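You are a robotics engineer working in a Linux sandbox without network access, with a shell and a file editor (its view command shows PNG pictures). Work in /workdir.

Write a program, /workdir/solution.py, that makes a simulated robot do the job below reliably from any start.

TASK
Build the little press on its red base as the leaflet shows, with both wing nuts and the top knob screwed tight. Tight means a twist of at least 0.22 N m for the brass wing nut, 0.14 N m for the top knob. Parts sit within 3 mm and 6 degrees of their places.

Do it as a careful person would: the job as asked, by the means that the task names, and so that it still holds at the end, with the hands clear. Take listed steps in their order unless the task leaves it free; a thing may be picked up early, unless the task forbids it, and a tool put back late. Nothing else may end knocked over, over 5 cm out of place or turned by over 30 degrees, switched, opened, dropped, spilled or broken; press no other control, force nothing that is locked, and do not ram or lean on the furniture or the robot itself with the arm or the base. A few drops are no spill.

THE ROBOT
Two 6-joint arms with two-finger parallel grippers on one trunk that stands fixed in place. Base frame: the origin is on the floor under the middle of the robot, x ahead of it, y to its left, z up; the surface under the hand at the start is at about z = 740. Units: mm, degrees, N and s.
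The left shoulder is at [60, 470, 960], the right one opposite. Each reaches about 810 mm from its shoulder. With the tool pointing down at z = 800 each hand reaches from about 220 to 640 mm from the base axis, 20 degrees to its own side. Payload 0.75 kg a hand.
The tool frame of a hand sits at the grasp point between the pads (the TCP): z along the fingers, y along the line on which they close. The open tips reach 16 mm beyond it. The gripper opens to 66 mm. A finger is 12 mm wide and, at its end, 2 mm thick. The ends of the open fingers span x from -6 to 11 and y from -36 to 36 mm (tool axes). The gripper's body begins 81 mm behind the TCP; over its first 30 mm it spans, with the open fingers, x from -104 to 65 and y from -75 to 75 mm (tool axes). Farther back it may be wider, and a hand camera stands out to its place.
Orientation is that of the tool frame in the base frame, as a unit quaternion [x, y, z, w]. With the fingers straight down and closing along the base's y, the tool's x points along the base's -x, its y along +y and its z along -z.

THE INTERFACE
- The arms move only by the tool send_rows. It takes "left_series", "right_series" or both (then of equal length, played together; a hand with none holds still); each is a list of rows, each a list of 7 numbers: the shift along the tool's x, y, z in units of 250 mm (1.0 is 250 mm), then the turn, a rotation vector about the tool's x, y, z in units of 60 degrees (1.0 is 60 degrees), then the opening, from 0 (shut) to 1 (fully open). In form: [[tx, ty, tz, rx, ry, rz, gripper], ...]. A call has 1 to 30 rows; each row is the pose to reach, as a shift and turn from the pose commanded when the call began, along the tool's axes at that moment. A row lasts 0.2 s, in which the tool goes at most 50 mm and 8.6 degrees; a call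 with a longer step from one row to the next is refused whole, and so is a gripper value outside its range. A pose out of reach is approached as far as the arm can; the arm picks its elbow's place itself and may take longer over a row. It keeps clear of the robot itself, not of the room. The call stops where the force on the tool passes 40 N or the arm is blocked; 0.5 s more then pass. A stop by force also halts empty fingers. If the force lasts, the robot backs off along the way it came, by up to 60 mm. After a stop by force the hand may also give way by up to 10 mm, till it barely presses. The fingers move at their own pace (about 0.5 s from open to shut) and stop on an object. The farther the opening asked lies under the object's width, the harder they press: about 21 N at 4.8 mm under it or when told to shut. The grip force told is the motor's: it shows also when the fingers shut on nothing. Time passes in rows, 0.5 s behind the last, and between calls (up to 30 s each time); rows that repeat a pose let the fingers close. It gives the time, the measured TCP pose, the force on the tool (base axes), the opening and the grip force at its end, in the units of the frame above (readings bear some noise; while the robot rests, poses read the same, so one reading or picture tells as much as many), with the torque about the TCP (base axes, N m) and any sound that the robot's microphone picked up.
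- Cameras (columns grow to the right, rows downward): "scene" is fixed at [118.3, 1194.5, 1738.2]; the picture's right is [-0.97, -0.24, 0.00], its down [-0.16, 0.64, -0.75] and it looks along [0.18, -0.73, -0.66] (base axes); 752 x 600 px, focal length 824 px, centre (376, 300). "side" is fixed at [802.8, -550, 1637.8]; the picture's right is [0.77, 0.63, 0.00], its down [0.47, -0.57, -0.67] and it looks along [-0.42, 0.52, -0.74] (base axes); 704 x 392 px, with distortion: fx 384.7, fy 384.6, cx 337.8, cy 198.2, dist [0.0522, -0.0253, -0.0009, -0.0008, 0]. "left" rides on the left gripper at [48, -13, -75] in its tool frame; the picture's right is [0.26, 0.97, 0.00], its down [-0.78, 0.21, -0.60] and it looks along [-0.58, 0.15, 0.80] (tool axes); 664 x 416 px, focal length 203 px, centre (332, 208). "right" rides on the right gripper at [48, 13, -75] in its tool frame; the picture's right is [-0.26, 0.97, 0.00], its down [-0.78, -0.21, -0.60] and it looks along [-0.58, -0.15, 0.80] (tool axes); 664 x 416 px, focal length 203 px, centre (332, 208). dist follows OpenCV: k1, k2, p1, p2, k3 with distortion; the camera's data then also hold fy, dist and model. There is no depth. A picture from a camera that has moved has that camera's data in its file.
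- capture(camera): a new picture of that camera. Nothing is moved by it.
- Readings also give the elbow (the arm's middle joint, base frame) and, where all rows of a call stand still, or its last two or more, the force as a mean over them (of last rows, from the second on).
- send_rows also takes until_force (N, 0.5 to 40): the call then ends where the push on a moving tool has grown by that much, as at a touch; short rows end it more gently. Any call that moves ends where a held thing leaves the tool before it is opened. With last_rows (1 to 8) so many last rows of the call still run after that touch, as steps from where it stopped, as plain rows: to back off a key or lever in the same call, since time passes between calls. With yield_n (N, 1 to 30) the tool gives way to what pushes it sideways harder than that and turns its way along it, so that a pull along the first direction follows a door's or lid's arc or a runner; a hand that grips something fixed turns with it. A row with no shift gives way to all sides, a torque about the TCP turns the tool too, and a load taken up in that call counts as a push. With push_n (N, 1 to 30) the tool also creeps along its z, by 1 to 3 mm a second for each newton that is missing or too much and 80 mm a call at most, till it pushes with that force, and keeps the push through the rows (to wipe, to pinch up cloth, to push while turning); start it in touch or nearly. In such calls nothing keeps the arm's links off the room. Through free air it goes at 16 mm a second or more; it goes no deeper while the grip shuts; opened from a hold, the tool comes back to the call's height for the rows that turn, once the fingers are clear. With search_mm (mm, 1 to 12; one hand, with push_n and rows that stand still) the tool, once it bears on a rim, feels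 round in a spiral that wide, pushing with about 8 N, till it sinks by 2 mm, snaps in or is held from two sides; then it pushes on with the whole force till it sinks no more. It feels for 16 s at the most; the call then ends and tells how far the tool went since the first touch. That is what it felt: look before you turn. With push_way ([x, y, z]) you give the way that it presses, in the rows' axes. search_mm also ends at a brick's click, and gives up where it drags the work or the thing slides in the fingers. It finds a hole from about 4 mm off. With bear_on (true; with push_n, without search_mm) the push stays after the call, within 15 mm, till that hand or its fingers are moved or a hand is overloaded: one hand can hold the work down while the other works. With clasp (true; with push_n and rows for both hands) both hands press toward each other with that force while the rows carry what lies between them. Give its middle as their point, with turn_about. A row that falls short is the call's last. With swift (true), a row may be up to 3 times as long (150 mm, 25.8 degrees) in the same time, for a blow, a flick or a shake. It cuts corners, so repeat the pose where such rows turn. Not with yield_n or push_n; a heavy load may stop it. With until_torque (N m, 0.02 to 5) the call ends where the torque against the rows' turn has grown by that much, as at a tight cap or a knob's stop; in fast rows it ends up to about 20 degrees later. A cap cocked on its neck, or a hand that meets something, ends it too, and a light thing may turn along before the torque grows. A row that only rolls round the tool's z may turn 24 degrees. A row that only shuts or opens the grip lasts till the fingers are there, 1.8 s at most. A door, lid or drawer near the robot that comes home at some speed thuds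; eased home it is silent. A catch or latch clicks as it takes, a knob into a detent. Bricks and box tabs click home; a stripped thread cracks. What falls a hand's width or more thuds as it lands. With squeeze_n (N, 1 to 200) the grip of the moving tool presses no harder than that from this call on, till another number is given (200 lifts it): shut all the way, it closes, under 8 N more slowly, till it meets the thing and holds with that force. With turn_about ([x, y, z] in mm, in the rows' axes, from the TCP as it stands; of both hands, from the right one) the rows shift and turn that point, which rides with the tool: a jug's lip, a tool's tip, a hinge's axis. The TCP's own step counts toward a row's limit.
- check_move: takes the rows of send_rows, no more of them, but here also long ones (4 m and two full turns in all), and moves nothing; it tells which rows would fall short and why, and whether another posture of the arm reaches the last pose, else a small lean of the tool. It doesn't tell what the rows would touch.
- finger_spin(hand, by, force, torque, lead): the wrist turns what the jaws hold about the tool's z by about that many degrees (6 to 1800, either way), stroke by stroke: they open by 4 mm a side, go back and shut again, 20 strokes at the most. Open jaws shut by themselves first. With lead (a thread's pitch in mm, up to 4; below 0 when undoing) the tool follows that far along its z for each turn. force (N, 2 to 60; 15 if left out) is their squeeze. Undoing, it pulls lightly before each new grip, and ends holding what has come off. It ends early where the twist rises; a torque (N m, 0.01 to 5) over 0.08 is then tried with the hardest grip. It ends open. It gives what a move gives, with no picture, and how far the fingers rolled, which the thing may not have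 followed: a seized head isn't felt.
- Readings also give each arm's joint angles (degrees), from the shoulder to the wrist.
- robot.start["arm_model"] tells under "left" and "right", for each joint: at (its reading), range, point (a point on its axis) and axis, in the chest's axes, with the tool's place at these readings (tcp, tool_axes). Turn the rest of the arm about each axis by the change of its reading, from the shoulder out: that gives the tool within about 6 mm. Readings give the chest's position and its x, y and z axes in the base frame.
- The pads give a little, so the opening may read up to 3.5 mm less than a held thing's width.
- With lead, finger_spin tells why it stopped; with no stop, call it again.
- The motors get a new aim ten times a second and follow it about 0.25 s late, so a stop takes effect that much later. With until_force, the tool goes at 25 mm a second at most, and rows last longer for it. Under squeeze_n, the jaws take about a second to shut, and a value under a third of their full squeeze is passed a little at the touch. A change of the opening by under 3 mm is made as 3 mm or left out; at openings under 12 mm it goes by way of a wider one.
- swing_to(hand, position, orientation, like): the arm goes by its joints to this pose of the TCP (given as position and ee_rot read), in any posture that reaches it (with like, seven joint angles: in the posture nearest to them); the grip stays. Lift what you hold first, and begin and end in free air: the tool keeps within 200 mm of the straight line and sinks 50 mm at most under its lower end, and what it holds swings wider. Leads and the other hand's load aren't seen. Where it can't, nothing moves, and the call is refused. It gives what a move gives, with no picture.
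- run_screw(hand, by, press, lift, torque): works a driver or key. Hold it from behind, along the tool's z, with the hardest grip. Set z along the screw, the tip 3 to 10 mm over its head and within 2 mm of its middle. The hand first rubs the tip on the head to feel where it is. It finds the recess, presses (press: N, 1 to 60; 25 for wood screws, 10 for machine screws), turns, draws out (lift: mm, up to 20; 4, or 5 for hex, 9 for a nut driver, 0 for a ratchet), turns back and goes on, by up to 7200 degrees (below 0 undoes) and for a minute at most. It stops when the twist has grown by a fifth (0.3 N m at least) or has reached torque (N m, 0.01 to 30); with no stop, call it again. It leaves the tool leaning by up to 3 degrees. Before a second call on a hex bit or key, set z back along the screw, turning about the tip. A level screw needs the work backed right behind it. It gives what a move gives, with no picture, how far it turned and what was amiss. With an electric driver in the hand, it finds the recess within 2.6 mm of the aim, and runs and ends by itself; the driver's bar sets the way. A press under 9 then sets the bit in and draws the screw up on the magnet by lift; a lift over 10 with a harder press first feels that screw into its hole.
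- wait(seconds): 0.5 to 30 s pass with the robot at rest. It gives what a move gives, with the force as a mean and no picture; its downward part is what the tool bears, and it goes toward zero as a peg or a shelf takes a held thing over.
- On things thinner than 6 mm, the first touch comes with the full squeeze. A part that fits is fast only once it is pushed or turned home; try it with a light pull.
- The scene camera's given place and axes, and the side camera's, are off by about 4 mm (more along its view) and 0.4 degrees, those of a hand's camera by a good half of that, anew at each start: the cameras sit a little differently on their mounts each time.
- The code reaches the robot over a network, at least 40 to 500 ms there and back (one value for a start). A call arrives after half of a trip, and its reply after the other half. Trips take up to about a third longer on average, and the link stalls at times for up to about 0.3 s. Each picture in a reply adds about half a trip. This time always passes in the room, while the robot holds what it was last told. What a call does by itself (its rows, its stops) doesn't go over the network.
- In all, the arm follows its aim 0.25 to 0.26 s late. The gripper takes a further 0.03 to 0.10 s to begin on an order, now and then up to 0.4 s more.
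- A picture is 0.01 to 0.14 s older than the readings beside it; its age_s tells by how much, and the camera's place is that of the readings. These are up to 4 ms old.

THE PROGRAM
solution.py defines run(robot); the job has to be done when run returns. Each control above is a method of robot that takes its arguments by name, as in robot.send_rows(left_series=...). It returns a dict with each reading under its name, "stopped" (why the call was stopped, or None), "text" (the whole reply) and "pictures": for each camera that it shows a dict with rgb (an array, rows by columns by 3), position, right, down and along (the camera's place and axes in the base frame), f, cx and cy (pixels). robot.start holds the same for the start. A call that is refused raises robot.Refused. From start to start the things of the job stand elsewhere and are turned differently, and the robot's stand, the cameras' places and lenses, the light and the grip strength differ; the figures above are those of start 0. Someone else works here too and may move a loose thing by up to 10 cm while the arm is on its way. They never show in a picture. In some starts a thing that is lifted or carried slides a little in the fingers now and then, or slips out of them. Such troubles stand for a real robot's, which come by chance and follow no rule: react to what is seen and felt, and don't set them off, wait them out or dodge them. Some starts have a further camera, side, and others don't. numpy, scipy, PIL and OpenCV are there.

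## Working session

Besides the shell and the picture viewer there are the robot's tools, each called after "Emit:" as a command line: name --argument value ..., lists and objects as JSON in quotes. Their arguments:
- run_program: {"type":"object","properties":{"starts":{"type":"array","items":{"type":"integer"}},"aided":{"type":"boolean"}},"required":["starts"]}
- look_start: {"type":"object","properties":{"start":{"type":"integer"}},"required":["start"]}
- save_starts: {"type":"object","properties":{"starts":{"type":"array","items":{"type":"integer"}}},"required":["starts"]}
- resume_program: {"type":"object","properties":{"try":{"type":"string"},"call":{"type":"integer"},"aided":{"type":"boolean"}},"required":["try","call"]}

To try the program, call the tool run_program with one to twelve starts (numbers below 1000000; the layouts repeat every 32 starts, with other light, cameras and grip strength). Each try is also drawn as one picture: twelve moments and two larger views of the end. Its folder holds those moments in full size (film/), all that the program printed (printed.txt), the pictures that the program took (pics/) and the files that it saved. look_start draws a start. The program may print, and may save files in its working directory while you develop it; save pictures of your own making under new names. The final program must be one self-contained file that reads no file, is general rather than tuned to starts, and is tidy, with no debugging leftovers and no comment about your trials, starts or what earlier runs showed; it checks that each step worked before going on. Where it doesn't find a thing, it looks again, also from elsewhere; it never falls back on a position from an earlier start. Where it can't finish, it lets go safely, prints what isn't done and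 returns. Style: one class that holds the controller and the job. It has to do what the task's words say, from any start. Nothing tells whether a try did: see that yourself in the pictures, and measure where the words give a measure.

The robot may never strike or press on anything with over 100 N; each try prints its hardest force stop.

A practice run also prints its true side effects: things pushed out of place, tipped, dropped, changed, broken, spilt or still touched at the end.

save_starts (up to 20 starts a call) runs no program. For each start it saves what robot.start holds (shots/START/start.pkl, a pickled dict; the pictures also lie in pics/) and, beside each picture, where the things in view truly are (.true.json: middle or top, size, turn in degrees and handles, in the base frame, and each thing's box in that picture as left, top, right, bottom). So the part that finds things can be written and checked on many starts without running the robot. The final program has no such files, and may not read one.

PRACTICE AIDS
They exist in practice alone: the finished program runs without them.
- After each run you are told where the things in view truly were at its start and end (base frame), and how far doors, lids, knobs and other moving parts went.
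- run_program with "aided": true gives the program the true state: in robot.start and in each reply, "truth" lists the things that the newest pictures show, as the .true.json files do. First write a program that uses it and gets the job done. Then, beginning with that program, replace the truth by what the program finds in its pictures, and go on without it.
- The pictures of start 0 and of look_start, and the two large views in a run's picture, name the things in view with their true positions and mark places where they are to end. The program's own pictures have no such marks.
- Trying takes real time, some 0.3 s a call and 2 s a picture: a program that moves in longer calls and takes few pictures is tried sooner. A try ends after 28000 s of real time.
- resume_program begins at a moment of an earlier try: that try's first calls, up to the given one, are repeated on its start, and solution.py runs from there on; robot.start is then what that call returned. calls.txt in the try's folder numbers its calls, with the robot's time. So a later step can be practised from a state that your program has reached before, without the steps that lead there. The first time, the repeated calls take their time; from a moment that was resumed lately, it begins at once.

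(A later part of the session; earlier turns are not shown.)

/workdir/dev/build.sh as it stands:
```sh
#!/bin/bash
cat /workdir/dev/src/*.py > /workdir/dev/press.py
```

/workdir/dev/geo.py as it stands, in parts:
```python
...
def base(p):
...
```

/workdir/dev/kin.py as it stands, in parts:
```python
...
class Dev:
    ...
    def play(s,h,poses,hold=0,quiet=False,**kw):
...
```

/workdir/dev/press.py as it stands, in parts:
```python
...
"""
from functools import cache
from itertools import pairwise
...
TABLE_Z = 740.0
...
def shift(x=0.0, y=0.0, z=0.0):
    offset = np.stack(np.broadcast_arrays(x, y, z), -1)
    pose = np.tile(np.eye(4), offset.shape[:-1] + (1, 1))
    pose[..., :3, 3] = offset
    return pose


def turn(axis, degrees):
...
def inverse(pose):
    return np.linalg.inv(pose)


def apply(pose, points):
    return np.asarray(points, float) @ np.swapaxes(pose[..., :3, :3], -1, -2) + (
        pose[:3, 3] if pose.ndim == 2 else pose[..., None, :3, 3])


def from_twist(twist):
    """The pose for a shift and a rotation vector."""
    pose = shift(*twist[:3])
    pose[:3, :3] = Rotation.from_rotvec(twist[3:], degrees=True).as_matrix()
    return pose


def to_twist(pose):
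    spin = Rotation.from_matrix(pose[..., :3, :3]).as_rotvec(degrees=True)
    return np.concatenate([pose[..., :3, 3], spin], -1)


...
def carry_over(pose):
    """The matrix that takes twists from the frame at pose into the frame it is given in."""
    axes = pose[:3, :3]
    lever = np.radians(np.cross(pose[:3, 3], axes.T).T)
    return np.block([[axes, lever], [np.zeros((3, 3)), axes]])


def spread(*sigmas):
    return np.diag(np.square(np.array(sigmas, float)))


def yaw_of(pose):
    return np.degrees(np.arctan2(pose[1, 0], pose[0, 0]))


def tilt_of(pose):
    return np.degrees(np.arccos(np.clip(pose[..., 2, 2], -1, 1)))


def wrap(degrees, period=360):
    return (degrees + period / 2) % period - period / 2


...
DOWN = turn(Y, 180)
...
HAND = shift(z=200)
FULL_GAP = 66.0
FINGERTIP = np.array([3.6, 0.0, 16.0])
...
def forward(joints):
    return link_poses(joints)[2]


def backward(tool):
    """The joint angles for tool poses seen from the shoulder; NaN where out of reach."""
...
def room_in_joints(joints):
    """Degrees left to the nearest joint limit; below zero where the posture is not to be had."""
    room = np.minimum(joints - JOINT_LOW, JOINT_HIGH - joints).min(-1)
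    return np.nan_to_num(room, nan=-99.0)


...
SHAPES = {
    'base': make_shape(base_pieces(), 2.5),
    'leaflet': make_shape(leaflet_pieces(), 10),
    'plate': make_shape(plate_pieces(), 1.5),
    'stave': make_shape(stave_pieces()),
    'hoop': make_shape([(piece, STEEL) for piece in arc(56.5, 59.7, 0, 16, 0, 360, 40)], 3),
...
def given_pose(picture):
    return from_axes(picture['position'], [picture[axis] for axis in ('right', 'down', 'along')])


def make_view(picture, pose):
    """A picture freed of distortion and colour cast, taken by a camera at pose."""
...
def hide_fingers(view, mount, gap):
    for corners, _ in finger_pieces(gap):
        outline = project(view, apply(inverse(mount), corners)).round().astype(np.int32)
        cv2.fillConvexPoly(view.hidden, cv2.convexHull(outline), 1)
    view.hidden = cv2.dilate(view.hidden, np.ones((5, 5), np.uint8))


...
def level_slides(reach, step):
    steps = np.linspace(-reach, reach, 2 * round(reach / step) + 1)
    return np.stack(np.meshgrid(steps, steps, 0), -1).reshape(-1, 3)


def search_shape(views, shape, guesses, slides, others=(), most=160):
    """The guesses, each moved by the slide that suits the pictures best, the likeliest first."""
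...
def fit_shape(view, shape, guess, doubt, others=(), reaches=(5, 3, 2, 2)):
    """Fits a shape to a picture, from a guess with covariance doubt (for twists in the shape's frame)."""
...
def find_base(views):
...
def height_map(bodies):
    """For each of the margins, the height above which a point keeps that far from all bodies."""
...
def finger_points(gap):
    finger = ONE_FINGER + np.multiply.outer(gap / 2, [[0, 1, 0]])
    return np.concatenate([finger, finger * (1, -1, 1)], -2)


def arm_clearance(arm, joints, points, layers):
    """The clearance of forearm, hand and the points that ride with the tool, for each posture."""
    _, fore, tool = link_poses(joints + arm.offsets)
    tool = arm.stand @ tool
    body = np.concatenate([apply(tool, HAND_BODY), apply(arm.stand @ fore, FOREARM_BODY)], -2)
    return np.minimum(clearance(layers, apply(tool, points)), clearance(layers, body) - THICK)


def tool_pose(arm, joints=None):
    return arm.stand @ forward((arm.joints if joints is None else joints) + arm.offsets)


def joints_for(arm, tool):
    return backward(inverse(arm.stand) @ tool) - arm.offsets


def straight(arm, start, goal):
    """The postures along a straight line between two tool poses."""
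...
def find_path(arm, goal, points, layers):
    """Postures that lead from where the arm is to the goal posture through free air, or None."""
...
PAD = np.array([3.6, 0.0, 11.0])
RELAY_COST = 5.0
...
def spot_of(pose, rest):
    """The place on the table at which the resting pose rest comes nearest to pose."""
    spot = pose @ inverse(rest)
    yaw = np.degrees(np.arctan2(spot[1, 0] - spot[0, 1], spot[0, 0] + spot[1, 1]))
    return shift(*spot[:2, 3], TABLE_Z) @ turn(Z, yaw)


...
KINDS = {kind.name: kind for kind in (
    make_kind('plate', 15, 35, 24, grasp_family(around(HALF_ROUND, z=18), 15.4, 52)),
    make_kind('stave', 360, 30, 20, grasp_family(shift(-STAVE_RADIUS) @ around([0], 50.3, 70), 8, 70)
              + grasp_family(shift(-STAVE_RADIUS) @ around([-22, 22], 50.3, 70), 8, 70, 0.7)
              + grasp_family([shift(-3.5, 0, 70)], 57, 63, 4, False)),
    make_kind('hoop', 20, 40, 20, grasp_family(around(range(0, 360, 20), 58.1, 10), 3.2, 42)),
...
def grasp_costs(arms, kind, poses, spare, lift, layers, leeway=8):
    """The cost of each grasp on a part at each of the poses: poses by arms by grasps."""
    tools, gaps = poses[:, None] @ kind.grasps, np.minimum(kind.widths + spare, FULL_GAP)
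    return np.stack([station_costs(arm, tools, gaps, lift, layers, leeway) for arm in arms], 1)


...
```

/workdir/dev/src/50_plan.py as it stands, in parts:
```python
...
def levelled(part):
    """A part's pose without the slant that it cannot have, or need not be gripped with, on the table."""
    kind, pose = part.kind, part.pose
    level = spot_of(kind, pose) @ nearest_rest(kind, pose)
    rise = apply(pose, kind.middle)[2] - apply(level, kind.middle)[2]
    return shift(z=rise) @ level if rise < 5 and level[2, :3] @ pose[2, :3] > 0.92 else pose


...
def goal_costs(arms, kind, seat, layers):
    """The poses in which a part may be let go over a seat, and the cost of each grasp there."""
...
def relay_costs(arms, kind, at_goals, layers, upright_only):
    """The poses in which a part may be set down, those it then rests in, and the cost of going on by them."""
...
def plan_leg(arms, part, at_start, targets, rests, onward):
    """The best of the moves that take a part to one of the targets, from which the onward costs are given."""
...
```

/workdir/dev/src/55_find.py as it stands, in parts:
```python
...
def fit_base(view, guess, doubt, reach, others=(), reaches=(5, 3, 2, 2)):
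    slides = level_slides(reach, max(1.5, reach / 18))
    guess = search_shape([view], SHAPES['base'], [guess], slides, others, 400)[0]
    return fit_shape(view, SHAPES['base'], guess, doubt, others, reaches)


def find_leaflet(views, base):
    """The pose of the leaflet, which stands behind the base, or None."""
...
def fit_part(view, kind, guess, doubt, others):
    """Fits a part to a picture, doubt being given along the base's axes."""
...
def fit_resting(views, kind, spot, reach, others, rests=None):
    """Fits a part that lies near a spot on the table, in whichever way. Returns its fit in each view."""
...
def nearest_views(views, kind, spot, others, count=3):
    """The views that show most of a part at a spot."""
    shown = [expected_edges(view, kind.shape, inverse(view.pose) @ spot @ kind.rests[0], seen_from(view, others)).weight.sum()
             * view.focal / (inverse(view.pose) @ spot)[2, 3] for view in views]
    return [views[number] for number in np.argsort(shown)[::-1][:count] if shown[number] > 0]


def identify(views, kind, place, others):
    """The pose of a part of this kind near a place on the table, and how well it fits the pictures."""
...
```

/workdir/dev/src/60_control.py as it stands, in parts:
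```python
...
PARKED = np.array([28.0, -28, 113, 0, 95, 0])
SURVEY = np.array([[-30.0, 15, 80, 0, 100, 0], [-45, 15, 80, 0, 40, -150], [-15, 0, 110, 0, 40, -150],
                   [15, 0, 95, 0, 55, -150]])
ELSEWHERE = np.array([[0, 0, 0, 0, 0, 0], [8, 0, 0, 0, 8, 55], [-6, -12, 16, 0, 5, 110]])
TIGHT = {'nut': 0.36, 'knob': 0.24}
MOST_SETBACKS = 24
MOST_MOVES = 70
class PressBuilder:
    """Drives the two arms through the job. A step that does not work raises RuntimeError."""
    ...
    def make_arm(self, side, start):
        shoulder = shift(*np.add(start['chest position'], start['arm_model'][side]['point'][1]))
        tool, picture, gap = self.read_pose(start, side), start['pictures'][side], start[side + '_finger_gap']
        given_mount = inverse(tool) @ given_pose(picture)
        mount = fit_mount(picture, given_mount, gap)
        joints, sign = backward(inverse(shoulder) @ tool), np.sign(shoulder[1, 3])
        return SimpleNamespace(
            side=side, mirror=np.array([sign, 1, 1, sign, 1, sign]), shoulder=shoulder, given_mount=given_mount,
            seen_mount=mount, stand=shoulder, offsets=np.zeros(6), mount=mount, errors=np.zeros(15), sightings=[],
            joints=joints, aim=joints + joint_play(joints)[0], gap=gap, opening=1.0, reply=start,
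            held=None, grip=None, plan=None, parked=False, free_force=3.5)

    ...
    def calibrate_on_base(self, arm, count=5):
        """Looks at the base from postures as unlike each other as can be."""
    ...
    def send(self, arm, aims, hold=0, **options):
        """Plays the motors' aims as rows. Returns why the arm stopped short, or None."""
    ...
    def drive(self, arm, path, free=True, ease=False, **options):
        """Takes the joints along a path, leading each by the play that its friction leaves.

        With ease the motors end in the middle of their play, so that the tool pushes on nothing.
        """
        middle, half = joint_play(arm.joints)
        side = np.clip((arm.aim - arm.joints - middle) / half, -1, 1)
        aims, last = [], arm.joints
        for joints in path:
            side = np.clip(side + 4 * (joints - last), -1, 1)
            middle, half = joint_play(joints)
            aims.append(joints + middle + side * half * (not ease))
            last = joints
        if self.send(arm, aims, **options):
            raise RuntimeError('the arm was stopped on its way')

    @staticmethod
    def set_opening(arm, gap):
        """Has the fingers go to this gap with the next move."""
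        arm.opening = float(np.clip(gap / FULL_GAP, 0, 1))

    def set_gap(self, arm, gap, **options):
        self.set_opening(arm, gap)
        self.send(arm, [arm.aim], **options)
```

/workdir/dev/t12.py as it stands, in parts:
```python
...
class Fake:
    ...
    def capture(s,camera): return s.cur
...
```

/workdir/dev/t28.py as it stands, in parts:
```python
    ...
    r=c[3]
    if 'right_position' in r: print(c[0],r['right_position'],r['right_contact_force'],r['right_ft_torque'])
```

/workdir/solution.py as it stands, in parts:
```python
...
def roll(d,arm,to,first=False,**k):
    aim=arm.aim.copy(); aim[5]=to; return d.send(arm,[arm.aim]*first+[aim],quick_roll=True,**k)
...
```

```bash
cd /workdir/dev; python - <<'E'
p='/workdir/dev/src/60_control.py'; s=open(p).read()
s=s.replace("""            raise RuntimeError('the arm was stopped on its way')
""","""            raise RuntimeError('the arm was stopped on its way')
        if free and not ease:
            arm.aim = arm.aim + 0.4 * (arm.joints - last)
""").replace("""        With ease the motors end in the middle of their play, so that the tool pushes on nothing.
""","""        A free arm's miss at the end tells where its motors truly aim. With ease they end
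        in the middle of their play, so that the tool pushes on nothing.
""")
open(p,'w').write(s)
E
cat > src/65_hands.py <<'E'
    def bodies(self, *without):
        """The shapes and poses of all that stands on the table."""
        fixed = [(SHAPES[name], pose) for name, pose in (('base', self.base), ('leaflet', self.leaflet))
                 if pose is not None]
        away = (*without, *(arm.held for arm in self.arms))
        return fixed + [(part.kind.shape, part.pose) for part in self.parts if all(part is not it for it in away)]

    def forget(self, part):
        self.parts = [other for other in self.parts if other is not part]

    def travel(self, arm, tool):
        """Takes the tool to a pose through free air, with the other arm out of the way."""
        for other in self.arms:
            if other is not arm:
                self.park(other)
        self.go_round(arm, joints_for(arm, tool))

    def park(self, arm):
        if not arm.parked:
            self.go_round(arm, PARKED * arm.mirror)
            arm.parked = True

    def go_round(self, arm, joints):
        points = finger_points(max(arm.gap, arm.opening * FULL_GAP))
        if arm.held:
            points = np.vstack([points, apply(arm.grip, arm.held.kind.points)])
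        path = find_path(arm, joints, points, height_map(self.bodies())) if room_in_joints(joints) > -8 else None
        if path is None:
            raise RuntimeError('there is no free way')
        arm.parked = False
        self.drive(arm, path, hold=1)

    def slide(self, arm, *goals):
        """Takes the tool through poses along straight lines."""
        path = [arm.joints]
        for goal in goals:
            path += list(straight(arm, tool_pose(arm, path[-1]), goal))
        self.drive(arm, path[1:])

    def back_off(self, arm, away):
        """Draws the tool back along its axis, or upward where the arm cannot do that."""
        tool = tool_pose(arm)
        goals = [tool @ shift(z=-away), shift(z=away) @ tool, tool @ shift(z=-away / 2)]
        self.slide(arm, max(goals, key=lambda goal: room_in_joints(joints_for(arm, goal)) > -7))

    def nudge(self, arm, ways, twist=0.0, point=FINGERTIP):
        """Shifts a point of the tool by each of the ways in turn, and turns it about the upright.

        The sideways part is left to the wrist, whose joints have the least play.
        """
        aim = forward(arm.aim)
        wrist, lever = apply(aim, -HAND[:3, 3]), aim[:3, :3] @ (point + HAND[:3, 3])
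        poses = []
        for way in np.reshape(ways, (-1, 3)):
            spin = (np.radians(twist) * lever + (-way[1], way[0], 0)) / lever[2]
            rise = shift(z=way[2] - np.cross(spin, lever)[2])
            poses.append(rise @ from_twist(np.r_[wrist, np.degrees(spin)]) @ shift(*-wrist) @ aim)
        aims = backward(np.array(poses))
        if np.isnan(aims).any():
            raise RuntimeError('it is out of reach')
        if self.send(arm, aims):
            raise RuntimeError('the arm was stopped on its way')

    @staticmethod
    def miss(arm, goal, point):
        tool = tool_pose(arm)
        return apply(goal, point) - apply(tool, point), to_twist(goal @ inverse(tool))[3:]

    @staticmethod
    def upward_force(arm):
        return arm.reply[arm.side + '_contact_force'][2]

    def bears(self, arm):
        return self.upward_force(arm) > arm.free_force + 4

    def step_down(self, arm, goal, point, depth):
        """One step down, steered toward goal. Returns how far the tool sank."""
        way, spin = self.miss(arm, goal, point)
        self.nudge(arm, (*np.clip(0.7 * way[:2], -2, 2), -depth), 0.6 * spin[2], point)
        sunk = self.miss(arm, goal, point)[0][2] - way[2]
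        if depth > 1 and sunk > 0.7 * depth:
            arm.free_force = np.clip((arm.free_force + self.upward_force(arm)) / 2, 2, 8)
        return sunk

    def settle(self, arm, goal, within, below, point=FINGERTIP):
        """Brings the tool to a pose from above, till a point of it is within so much sideways and in height."""
        touches = 0
        for step in range(14):
            way, spin = self.miss(arm, goal, point)
            aside, loose = np.hypot(*way[:2]), 1 + step / 10 + 0.5 * (touches > 0)
            if (aside < within * loose and abs(spin[2]) < (within + 0.3) * loose
                    and -below - 2.5 * (touches > 0) < way[2] < below * loose):
                return
            if touches > 1 or not -14 < way[2] < below * loose or aside > 7 or np.linalg.norm(spin) > 3:
                self.slide(arm, *[shift(z=up) @ goal for up in ((16, 7) if way[2] > -14 else (7,))])
                touches = 0
            else:
                depth = max(-0.6 * way[2], 0)
                stuck = self.step_down(arm, goal, point, depth) < 0.5 * depth
                touches = touches + 1 if stuck and self.bears(arm) else 0
        raise RuntimeError('the hand does not come to rest in its place')

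    def lower(self, arm, goal, point, slack=0.0):
        """Steers the tool down till it bears on something. Returns how high over goal it stays."""
        while (height := -self.miss(arm, goal, point)[0][2]) > -6 and slack < (3 if self.bears(arm) else 13):
            slack = max(slack + 2.5 - self.step_down(arm, goal, point, 2.5), 0)
        return height

    def wiggle(self, arm, radius, point):
        angles = np.arange(1, 17) * np.pi / 4
        radii = radius * np.minimum(1, np.linspace(0.4, 1.4, 16))
        ways = np.c_[radii * np.cos(angles), radii * np.sin(angles), 0 * angles]
        self.nudge(arm, np.vstack([ways, np.zeros(3)]), 0, point)

    # -------------------------------------------------------------- looking

    def look(self, arm):
        picture = self.robot.capture(camera=arm.side)['pictures'][arm.side]
        arm.joints = backward(inverse(arm.shoulder) @ given_pose(picture) @ inverse(arm.given_mount))
        view = make_view(picture, tool_pose(arm) @ arm.mount)
        hide_fingers(view, arm.mount, arm.gap)
        return view

    def fixed_views(self):
        """Pictures of the cameras in the room, each set right by the base once that is known."""
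        views = []
        for camera in ('scene', 'side'):
            if camera in self.robot.start['pictures']:
                picture = self.robot.capture(camera=camera)['pictures'][camera]
                views.append(make_view(picture, given_pose(picture)))
        return views if self.base is None else self.set_right(views)

    def set_right(self, views):
        sound = []
        for view in views:
            fit = fit_base(view, self.base, spread(10, 10, 4, .3, .3, .3), 25, self.bodies()[2:])
            if fit.quality > 0.25 and fit.weight > 80:
                view.pose = self.base @ inverse(fit.pose) @ view.pose
                sound.append(view)
        return sound

    def survey(self, round_number):
        """Pictures of the whole table, from other places in each round."""
        views = []
        for arm in self.arms:
            self.set_opening(arm, FULL_GAP)
            for joints in SURVEY + ELSEWHERE[round_number % len(ELSEWHERE)]:
                with suppress(RuntimeError):
                    self.travel(arm, tool_pose(arm, joints * arm.mirror))
                    views.append(self.look(arm))
            self.park(arm)
        return views + self.fixed_views()

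    def take_stock(self):
        """Finds the loose parts: those that are still where they were, and the others anew."""
        for round_number in range(len(ELSEWHERE)):
            views = self.survey(round_number)
            if round_number == 0:
                self.leaflet = next(pose for pose in (find_leaflet(views, self.base), self.leaflet) if pose is not None)
                self.parts = [part for part in self.parts if part.seat is not None or self.is_there(part, views)]
            for kind in KINDS.values():
                self.find_missing(kind, views)
            if len(self.parts) == sum(len(kind.seats) for kind in KINDS.values()):
                return

    def is_there(self, part, views):
        others = self.bodies(part)
        fits = [fit_part(view, part.kind, part.pose, spread(1, 1, 1, .5, .5, 1), others)
                for view in nearest_views(views, part.kind, spot_of(part.kind, part.pose), others)]
        return bool(fits) and np.mean([fit.quality for fit in fits]) > 0.35

    def find_missing(self, kind, views):
        missing = len(kind.seats) - sum(part.kind is kind for part in self.parts)
        for place in self.hints(kind, views) if missing else ():
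            if all(np.linalg.norm(apply(part.pose, part.kind.middle)[:2] - place) > 15 for part in self.parts):
                pose, quality = identify(views, kind, place, self.bodies())
                self.parts.append(SimpleNamespace(kind=kind, pose=pose, seat=None, done=False))

    def measure(self, view, part, guesses, slides, doubt):
        """Fits a part to a picture, from its present pose and from the likeliest of the guesses."""
        others = self.bodies(part)
        fit = fit_part(view, part.kind, part.pose, doubt, others)
        for guess in search_shape([view], part.kind.shape, guesses, slides, others)[:2]:
            if np.abs(to_twist(inverse(fit.pose) @ guess)).max() > 2:
                other = fit_part(view, part.kind, guess, 4 * doubt, others)
                if other.sound and other.quality > fit.quality + 0.03:
                    fit = other
        if fit.sound:
            part.pose = fit.pose
        return fit

    def measure_lying(self, arm, part, reach):
        """Measures a part that has been lying about, in whichever way it may have come to lie."""
        view, kind = self.look(arm), part.kind
        fit = self.measure(view, part, [part.pose], level_slides(reach, 1.5), spread(2, 2, 1, 1, 1, 4))
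        other, = fit_resting([view], kind, spot_of(kind, part.pose), reach, self.bodies(part))
        if other.sound and other.quality > fit.quality + 0.03:
            part.pose = other.pose
        elif not fit.sound:
            self.forget(part)
            raise RuntimeError('it is not where it was')

    def measure_held(self, arm, view, *grips):
        """Measures how a part sits in the fingers, in which it may have slid or swung."""
        part, tool = arm.held, tool_pose(arm)
        part.pose = tool @ arm.grip
        swings = np.r_[turn(Y, np.arange(-24, 25, 8)), turn(X, np.array([-18, -12, -6, 6, 12, 18]))]
        guesses = [*shift(*PAD) @ swings @ shift(*-PAD) @ arm.grip, *grips]
        lever = np.kron(np.eye(2), part.pose[:3, :3]) @ carry_over(inverse(arm.grip) @ shift(*PAD))
        doubt = lever @ spread(1.5, .15, 1.5, .7, 1.5, .2 + arm.plan.width / 50) @ lever.T
        self.measure(view, part, tool @ np.array(guesses), level_slides(6, 1) @ tool[:3, [X, Z, Y]].T, doubt)
        arm.grip = inverse(tool) @ part.pose

    def base_error(self, view, others):
        """The move that takes the base from where it is to where this picture has it."""
        fit = fit_shape(view, SHAPES['base'], self.base, spread(.7, .7, .7, .15, .15, .15), others, (3, 2, 2))
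        return fit.pose @ inverse(self.base) if fit.quality > 0.3 else np.eye(4)

    def sight_seat(self, arm, part, place):
        """Measures a part that should be at a place in the press. Returns its offset and the base's error."""
        view, kind = self.look(arm), part.kind
        error = self.base_error(view, self.bodies()[2:])
        part.pose = error @ place @ turn(Z, yaw_of(inverse(place) @ part.pose) if kind.round else 0)
        spins = turn(Z, np.arange(0, 180, 15)) if kind.name == 'nut' else np.eye(4)[None]
        guesses = [shift(z=up) @ part.pose @ spin for up in (0, 6, 12) for spin in spins]
        fit = self.measure(view, part, guesses, level_slides(5, 1), spread(1, 1, 1.5, 1.5, 1.5, 2))
        part.pose = inverse(error) @ part.pose
        if not fit.sound:
            self.forget(part)
            raise RuntimeError('it is not in its place')
        return to_twist(part.pose @ inverse(place) @ shift(*place[:3, 3]))[:3] - place[:3, 3], error

    # -------------------------------------------------------------- taking and setting down

    @staticmethod
    def grasp_pose(plan):
        """The tool pose for a grasp on a part as it lies, with the fingertips clear of the table."""
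        part, level = plan.part, levelled(plan.part) @ plan.grasp
        tool = shift(*apply(part.pose @ plan.grasp, PAD) - apply(level, PAD)) @ level
        lowest = apply(tool, finger_points(np.array(plan.width + part.kind.spare)))[:, 2].min()
        return shift(z=max(TABLE_Z + 1.5 - lowest, 0)) @ tool

    def pick_up(self, plan):
        """Takes a part in the planned grasp. Returns False if it lies otherwise than the plan assumed."""
        arm, part, planned = plan.arm, plan.part, self.grasp_pose(plan)
        self.set_opening(arm, FULL_GAP)
        self.travel(arm, planned @ shift(z=-95 if part.kind.name == 'beam' else -60))
        self.measure_lying(arm, part, 20)
        change = to_twist(inverse(planned) @ self.grasp_pose(plan))
        if np.linalg.norm(change[:3]) > 9 or np.linalg.norm(change[3:]) > 12:
            return False
        self.set_opening(arm, plan.width + part.kind.spare)
        self.slide(arm, self.grasp_pose(plan) @ shift(z=-25))
        self.measure(self.look(arm), part, [part.pose], level_slides(6, 1), spread(2, 2, .7, .7, .7, 4))
        goal = self.grasp_pose(plan)
        self.settle(arm, goal, 1.0, 2.0)
        if tilt_of(part.pose) > 45 and apply(goal, FINGERTIP)[2] < TABLE_Z + 8:
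            self.lower(arm, goal, FINGERTIP)
            self.drive(arm, [arm.joints], ease=True)
        self.set_gap(arm, 0, hold=2)
        if not plan.width - 5 < arm.gap < plan.width + 3 or arm.gap < plan.width / 2:
            self.set_gap(arm, plan.width + part.kind.spare)
            raise RuntimeError('the grip missed')
        untouched = inverse(tool_pose(arm)) @ part.pose
        off = to_twist(shift(*-PAD) @ untouched @ plan.grasp @ shift(*PAD))
        arm.held, arm.plan, plan.origin = part, plan, part.pose
        arm.grip = shift(*PAD) @ from_twist(off * (1, 0, 1, 1, 1, 0)) @ shift(*-PAD) @ inverse(plan.grasp)
        self.slide(arm, shift(z=18) @ tool_pose(arm))
        self.measure_held(arm, self.look(arm), untouched)
        return True

    @staticmethod
    def tool_for(arm, target):
        """The tool pose that puts the held part at target; a round part may stay turned as it is."""
        spin = yaw_of(arm.plan.grasp @ arm.grip) if arm.held.kind.round else 0
        return target @ turn(Z, spin) @ inverse(arm.grip)

    def let_go(self, arm, spare):
        part = arm.held
        part.pose = tool_pose(arm) @ arm.grip
        self.drive(arm, [arm.joints], ease=True)
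        arm.held, arm.free_force = None, 3.5
        self.set_gap(arm, arm.plan.width + spare, hold=1)
        self.back_off(arm, 85 if part.kind.name == 'beam' else 45)

    def set_down(self, arm, target):
        self.travel(arm, shift(z=25) @ self.tool_for(arm, target))
        self.measure_held(arm, self.look(arm))
        goal = self.tool_for(arm, target)
        self.slide(arm, shift(z=6) @ goal)
        self.lower(arm, goal, arm.grip[:3, 3])
        self.let_go(arm, arm.held.kind.spare)

    def relay(self, plan):
        """Sets the held part down on the table, to be taken again in another grasp."""
        self.set_down(plan.arm, plan.target)
        plan.part.pose = plan.rest
        self.measure_lying(plan.arm, plan.part, 20)

    # -------------------------------------------------------------- fitting parts into the press

    def sight_place(self, arm, target):
        """Looks at the held part and at the base. Returns the tool pose that puts the part at target."""
        view = self.look(arm)
        self.measure_held(arm, view)
        error = self.base_error(view, self.bodies()[2:] + [(arm.held.kind.shape, arm.held.pose)])
        return self.tool_for(arm, error @ target)

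    def bring_in(self, plan):
        """Lowers the held part into its place."""
        arm, kind = plan.arm, plan.part.kind
        self.travel(arm, shift(z=kind.entry + 25) @ self.tool_for(arm, plan.target))
        for _ in range(4):
            goal = self.sight_place(arm, plan.target)
            self.slide(arm, *[shift(z=kind.entry + up) @ goal for up in (20, 11)])
            goal = self.sight_place(arm, plan.target)
            point = apply(arm.grip, kind.foot)
            self.settle(arm, shift(z=kind.entry + 6) @ goal, 0.7, 4, point)
            left = self.lower(arm, goal, point)
            for radius in (2, 3.5):
                if left > 2.5:
                    self.wiggle(arm, radius, point)
                    left = self.lower(arm, goal, point, 2)
            if left < 2.5 and (not kind.pitch or self.catch_thread(arm, point)):
                return
            self.slide(arm, shift(z=kind.entry + 12 - max(left, 0)) @ tool_pose(arm))
        raise RuntimeError('it does not go in')

    def catch_thread(self, arm, point):
        """Gives the held part its first turn on the stud, and tries with a light pull whether it holds."""
        tool = tool_pose(arm)
        axis = apply(tool, point)
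        turns = turn(Z, -np.linspace(0, FIRST_TURN, 10)[1:])
        path = joints_for(arm, shift(*axis - (0, 0, 2)) @ turns @ shift(*-axis) @ tool)
        self.drive(arm, path[np.logical_and.accumulate(room_in_joints(path) > -7)], free=False)
        height = apply(tool_pose(arm), point)[2]
        for _ in range(12):
            self.nudge(arm, (0, 0, 3), 0, point)
            if self.upward_force(arm) < -10:
                return True
            if apply(tool_pose(arm), point)[2] > height + 4:
                break
        return False

    def fit_in(self, plan):
        arm, part, kind = plan.arm, plan.part, plan.part.kind
        self.bring_in(plan)
        self.let_go(arm, kind.spare if kind.pitch else min(kind.spare, 16))
        place = plan.target if kind.pitch else shift(z=-kind.drop) @ plan.target
        off, _ = self.sight_seat(arm, part, place)
        turned = 0 if kind.round else abs(yaw_of(inverse(place) @ part.pose))
        if np.hypot(*off[:2]) > 3 or abs(off[2]) > 3.5 or max(tilt_of(part.pose), turned) > 6:
            raise RuntimeError('it does not sit right')
        part.pose = place @ turn(Z, yaw_of(inverse(place) @ part.pose) if kind.round else 0)
        part.seat, part.done = plan.seat, not kind.pitch
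        self.shunned[kind.name][:] = 0

E
cat > src/70_job.py <<'E'
    # -------------------------------------------------------------- screwing

    def driver_pose(self, part, axis_at, gap):
        """The arm and tool pose, as upright as reach allows, from which the wrist can turn a part."""
        layers, choices = height_map(self.bodies(part)), []
        for arm in self.arms:
            toward = axis_at - arm.shoulder[:3, 3]
            bearing = np.degrees(np.arctan2(toward[1], toward[0]))
            for lean in np.arange(0, 41, 2.0):
                rise = 0.33 * lean if part.kind.name == 'nut' else 0
                tool = shift(*axis_at + (0, 0, rise)) @ turn(Z, bearing) @ turn(Y, -lean) @ DOWN @ shift(z=-10)
                joints = np.tile(joints_for(arm, tool), (9, 1))
                joints[:, 5] = np.linspace(-160, 160, 9)
                if room_in_joints(joints[4]) > 2:
                    clear = arm_clearance(arm, joints, finger_points(gap) - (0, 0, 8), layers).min()
                    choices.append((lean + 30 * (clear < 0), lean, arm, tool_pose(arm, joints[4])))
        if not choices:
            raise RuntimeError('it is out of reach')
        return min(choices, key=lambda choice: choice[0])[1:]

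    def turn_wrist(self, arm, posture, roll, first=False, **options):
        """Rolls the wrist to an angle, with first only once the fingers have moved."""
        self.send(arm, [arm.aim] * first + [np.r_[posture, roll]], **options)
        return arm.reply['stopped']

    @staticmethod
    def twist(arm):
        """The torque with which the wrist tightens, in N m."""
        return -np.dot(arm.reply[arm.side + '_ft_torque'], tool_pose(arm)[:3, Z])

    def take_over(self, arm, tool, part, gap, roll):
        """Brings the open fingers round a part on its stud. Returns the motors' aims but for the roll."""
        self.set_opening(arm, gap)
        tool = tool @ turn(Z, roll)
        self.travel(arm, tool @ shift(z=-32))
        off, error = self.sight_seat(arm, part, part.pose)
        self.slide(arm, error @ tool @ shift(z=-8))
        self.settle(arm, error @ tool, 1.0, 1.5, np.array([0, 0, 10.0]))
        return arm.aim[:5].copy()

    def tighten(self, arm, posture, target, last):
        """Rolls on in small steps while the twist grows. Returns the greatest twist."""
        twists = [0.0]
        while arm.aim[5] < last and sum(twists[-2:]) < 2 * target and twists[-1] < target + 0.06:
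            self.turn_wrist(arm, posture, arm.aim[5] + 3.5)
            twists.append(self.twist(arm))
            if len(twists) > 7 and max(twists[-4:]) < 0.12:
                break
        return max(np.convolve(twists + [0], (0.5, 0.5), 'valid').max(), twists[-1] - 0.06)

    def screw_nut(self, part, seat):
        """Runs a wing nut down with the fingers set like a fork beside its boss, and tightens it."""
        lean, arm, tool = self.driver_pose(part, seat[:3, 3] + (0, 0, 11), 56)
        wings = yaw_of(inverse(tool) @ part.pose)
        posture = self.take_over(arm, tool, part, 56, wrap(wings + 75, 180) - 75)
        free = yaw_of(inverse(tool) @ part.pose)
        for _ in range(20):
            start = wrap(free + 75, 180) - 75
            self.set_opening(arm, 56)
            self.turn_wrist(arm, posture, start, True)
            self.set_opening(arm, 26)
            self.turn_wrist(arm, posture, max(start, min(start + 60, -70)), True)
            while arm.aim[5] < 100 and self.turn_wrist(arm, posture, 105, until_torque=0.12):
                if self.tighten(arm, posture, TIGHT['nut'], 166) >= TIGHT['nut']:
                    self.turn_wrist(arm, posture, arm.joints[5] - 12)
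                    return arm
            free = arm.joints[5] - 50
            self.turn_wrist(arm, posture, arm.joints[5] - 8)
        raise RuntimeError('it does not come tight')

    def screw_knob(self, part, seat):
        """Runs the knob down in a light grip, which slips when it seats, and tightens it in a hard one."""
        lean, arm, tool = self.driver_pose(part, seat[:3, 3] + (0, 0, 20), 40)
        swing = np.interp(lean, (6, 20), (150, 45))
        posture = self.take_over(arm, tool, part, 40, -swing)
        turns = 5.0
        for _ in range(12):
            for _ in range(round(turns * 180 / swing)):
                self.stroke(arm, posture, -swing, 8)
                self.turn_wrist(arm, posture, swing)
            turns = 0.8
            self.stroke(arm, posture, -30, 200)
            if self.tighten(arm, posture, TIGHT['knob'], 45) >= TIGHT['knob']:
                self.set_gap(arm, 40)
                return arm
        self.set_gap(arm, 40)
        raise RuntimeError('it does not come tight')

    def stroke(self, arm, posture, roll, squeeze):
        """Lets go of the knob, rolls back and grips it anew."""
        self.set_opening(arm, 40)
        self.turn_wrist(arm, posture, roll, True, squeeze_n=200)
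        self.set_gap(arm, 0, squeeze_n=squeeze)

    def screw_down(self, part):
        seat = self.base @ part.kind.seats[part.seat]
        arm = (self.screw_nut if part.kind.name == 'nut' else self.screw_knob)(part, seat)
        self.back_off(arm, 40)
        off, _ = self.sight_seat(arm, part, seat)
        part.pose = seat @ turn(Z, yaw_of(inverse(seat) @ part.pose))
        if off[2] > 3.5:
            raise RuntimeError('it is not down on its seat')
        part.done = True

    # -------------------------------------------------------------- planning

    def loose(self, kind):
        return [part for part in self.parts if part.kind is kind and part.seat is None]

    def open_seats(self, kind):
        taken = [part.seat for part in self.parts if part.kind is kind]
        return [number for number in range(len(kind.seats)) if number not in taken]

    def start_costs(self, part, layers):
        kind = part.kind
        costs = grasp_costs(self.arms, kind, levelled(part)[None], kind.spare, 15, layers)[0]
        return costs + kind.costs + self.shunned[kind.name]

    def plan_direct(self, part, number, layers):
        """The best move that takes a part straight to a seat, and the costs at both its ends."""
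        goals, at_goals = goal_costs(self.arms, part.kind, self.base @ part.kind.seats[number], layers)
        at_start = self.start_costs(part, layers)
        upright = 0 if tilt_of(part.pose) < 12 else np.inf
        plan = plan_leg(self.arms, part, at_start, goals, goals, at_goals + upright)
        plan.seat = number
        return plan, at_start, at_goals

    def plan_relay(self, part, at_start, at_goals, layers):
        relays = relay_costs(self.arms, part.kind, at_goals, layers, tilt_of(part.pose) < 12)
        return plan_leg(self.arms, part, at_start, *relays) if len(relays[0]) else SimpleNamespace(cost=np.inf)

    def plan_fitting(self, kind):
        """The next move for a part of this kind, toward the seat that is hardest to get at."""
        press = height_map(self.bodies(*[part for part in self.parts if part.seat is None]))
        number = max(self.open_seats(kind),
                     key=lambda number: goal_costs(self.arms, kind, self.base @ kind.seats[number], press)[1].min())
        choices = []
        for part in self.loose(kind):
            layers = height_map(self.bodies(part))
            choices.append((*self.plan_direct(part, number, layers), layers))
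        best = min((choice[0] for choice in choices), key=lambda plan: plan.cost)
        for plan, at_start, at_goals, layers in sorted(choices, key=lambda choice: choice[1].min()):
            if RELAY_COST + at_start.min() + at_goals.min() + 0.5 < best.cost:
                best = min(best, self.plan_relay(plan.part, at_start, at_goals, layers), key=lambda plan: plan.cost)
        if not np.isfinite(best.cost):
            raise RuntimeError('no grasp can be found for it')
        return best

    def plan_ahead(self, kind):
        """A move that sets aside a part of a later step which the growing press would shut in, or None."""
        kinds = list(KINDS.values())
        for step in range(kinds.index(kind) + 1, len(kinds)):
            press = [(earlier.shape, self.base @ seat) for earlier in kinds[:step] for seat in earlier.seats]
            gone = [part for part in self.parts if part.kind in kinds[:step]]
            for part in self.loose(kinds[step]):
                then = height_map(self.bodies(part, *gone) + press)
                direct, at_start, at_goals = self.plan_direct(part, 0, then)
                now = self.start_costs(part, height_map(self.bodies(part)))
                if direct.cost < 10 or not (np.minimum(at_start, 30) > now + 3).any():
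                    continue
                later = min(direct.cost, self.plan_relay(part, at_start, at_goals, then).cost)
                if later > 12:
                    plan = self.plan_relay(part, now, at_goals, height_map(self.bodies(part) + press))
                    if plan.cost < min(later - 4, 25):
                        return plan
        return None

    def shun(self, plan):
        """Makes a grasp that has failed, and those like it, dearer."""
        kind = plan.part.kind
        apart = to_twist(inverse(plan.grasp) @ kind.grasps)
        like = np.exp(-np.square(apart / np.repeat([15, 25], 3)).sum(1))
        self.shunned[kind.name][[arm is plan.arm for arm in self.arms]] += 2.5 * like

    # -------------------------------------------------------------- the job

    def get_bearings(self):
        views = [make_view(picture, given_pose(picture)) for picture in self.robot.start['pictures'].values()]
        for arm in self.arms:
            self.park(arm)
        fixed = self.fixed_views()
        self.base = find_base(fixed)
        if self.base is None:
            self.base = find_base(views + fixed + [self.look(arm) for arm in self.arms])
        if self.base is None:
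            self.base = find_base(self.survey(0))
        if self.base is None:
            raise RuntimeError('the base is nowhere to be seen')
        self.leaflet = self.base @ shift(225)
        self.leaflet = next(pose for pose in (find_leaflet(self.set_right(fixed) or fixed, self.base), self.leaflet)
                            if pose is not None)
        for arm in self.arms:
            self.calibrate_on_base(arm)
        self.take_stock()

    def undone(self):
        """The kinds of part that are not yet all in place, in the leaflet's order."""
        return [kind for kind in KINDS.values()
                if sum(part.kind is kind and part.done for part in self.parts) < len(kind.seats)]

    def advance(self, kind):
        """Makes the next move of the step for this kind of part."""
        for part in self.parts:
            if part.seat is not None and not part.done:
                return self.screw_down(part)
        if not self.loose(kind):
            raise RuntimeError('it is nowhere to be seen')
        plan = self.plan_ahead(kind) or self.plan_fitting(kind)
        try:
            if self.pick_up(plan):
                (self.relay if plan.seat is None else self.fit_in)(plan)
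        except RuntimeError:
            if any(part is plan.part for part in self.parts):
                self.shun(plan)
            raise

    def withdraw(self):
        """Puts back what the hands hold and takes them clear."""
        for arm in self.arms:
            if arm.held:
                with suppress(RuntimeError):
                    self.slide(arm, shift(z=arm.held.kind.entry + 15) @ tool_pose(arm))
                with suppress(RuntimeError):
                    self.set_down(arm, arm.plan.origin)
            if not arm.parked:
                with suppress(RuntimeError):
                    if not arm.held and arm.opening == 0:
                        self.set_gap(arm, arm.gap + 10, squeeze_n=200)
                    self.back_off(arm, 40)
                self.park(arm)

    def build(self):
        self.get_bearings()
        setbacks = 0
        for _ in range(MOST_MOVES):
            if not self.undone() or setbacks > MOST_SETBACKS:
                return
            kind = self.undone()[0]
            try:
                self.advance(kind)
            except RuntimeError as trouble:
                print(f'{kind.name}: {trouble}')
                setbacks += 1
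                self.withdraw()
                self.take_stock()

    def run(self):
        try:
            self.build()
        except (RuntimeError, self.robot.Refused) as trouble:
            print(f'Cannot go on: {trouble}')
        with suppress(RuntimeError, self.robot.Refused):
            self.withdraw()
        names = [kind.name for kind in self.undone()]
        print('Not done: ' + ', '.join(names) if names else 'The press is built.')


def run(robot):
    PressBuilder(robot).run()
E
sed -i 's/^from functools import cache/from contextlib import suppress\nfrom functools import cache/' src/10_head.py; ./build.sh; time python -c "
import press
for k in press.KINDS.values(): print(k.name,len(k.grasps),[len(l) for l in k.lies],k.middle.round(1))"
```

```text
plate 132 [1] [-0.  -0.1 13.1]
stave 140 [24, 41, 41] [-2.  0. 40.]
hoop 324 [1] [0. 0. 8.]
beam 161 [44] [ 0.   0.  56.1]
nut 80 [9, 17, 17, 17, 17] [ 0.   0.  10.9]
wheel 264 [9] [0.  0.  5.9]
knob 180 [1, 13, 14, 1] [ 0.  -0.2 11. ]
real	0m1.640s
user	0m1.703s
sys	0m0.088s
```

```bash
cd /workdir; ls; ls dev dev/src; wc -l dev/src/*.py; cat dev/build.sh
```

```text
dev
pics
runs
shots
solution.py
start0
view
dev:
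__pycache__
a.txt
b.txt
bases.pkl
build.sh
common.py
dbg.py
devrun.py
e1.py
err0.pkl
errfit.py
fing.py
geo.py
jl.py
joint.py
kin.py
leaflets.pkl
lib0.py
press.py
press_old.py
shapefit.py
show.py
src
src_old
t1.py
t10.py
t11.py
t12.py
t13.py
t14.py
t15.py
t16.py
t17.py
t18.py
t19.py
t2.py
t20.py
t21.py
t22.py
t23.py
t24.py
t25.py
t26.py
t27.py
t28.py
t3.py
t30.py
t31.py
t32.py
t33.py
t4.py
t5.py
t6.py
t7.py
t8.py
t9.py
vis.py

dev/src:
10_head.py
20_shapes.py
30_vision.py
40_room.py
50_plan.py
55_find.py
60_control.py
65_hands.py
70_job.py
  154 dev/src/10_head.py
  145 dev/src/20_shapes.py
  216 dev/src/30_vision.py
  127 dev/src/40_room.py
  184 dev/src/50_plan.py
   69 dev/src/55_find.py
  149 dev/src/60_control.py
  357 dev/src/65_hands.py
  259 dev/src/70_job.py
 1660 total
#!/bin/bash
cat /workdir/dev/src/*.py > /workdir/dev/press.py
```

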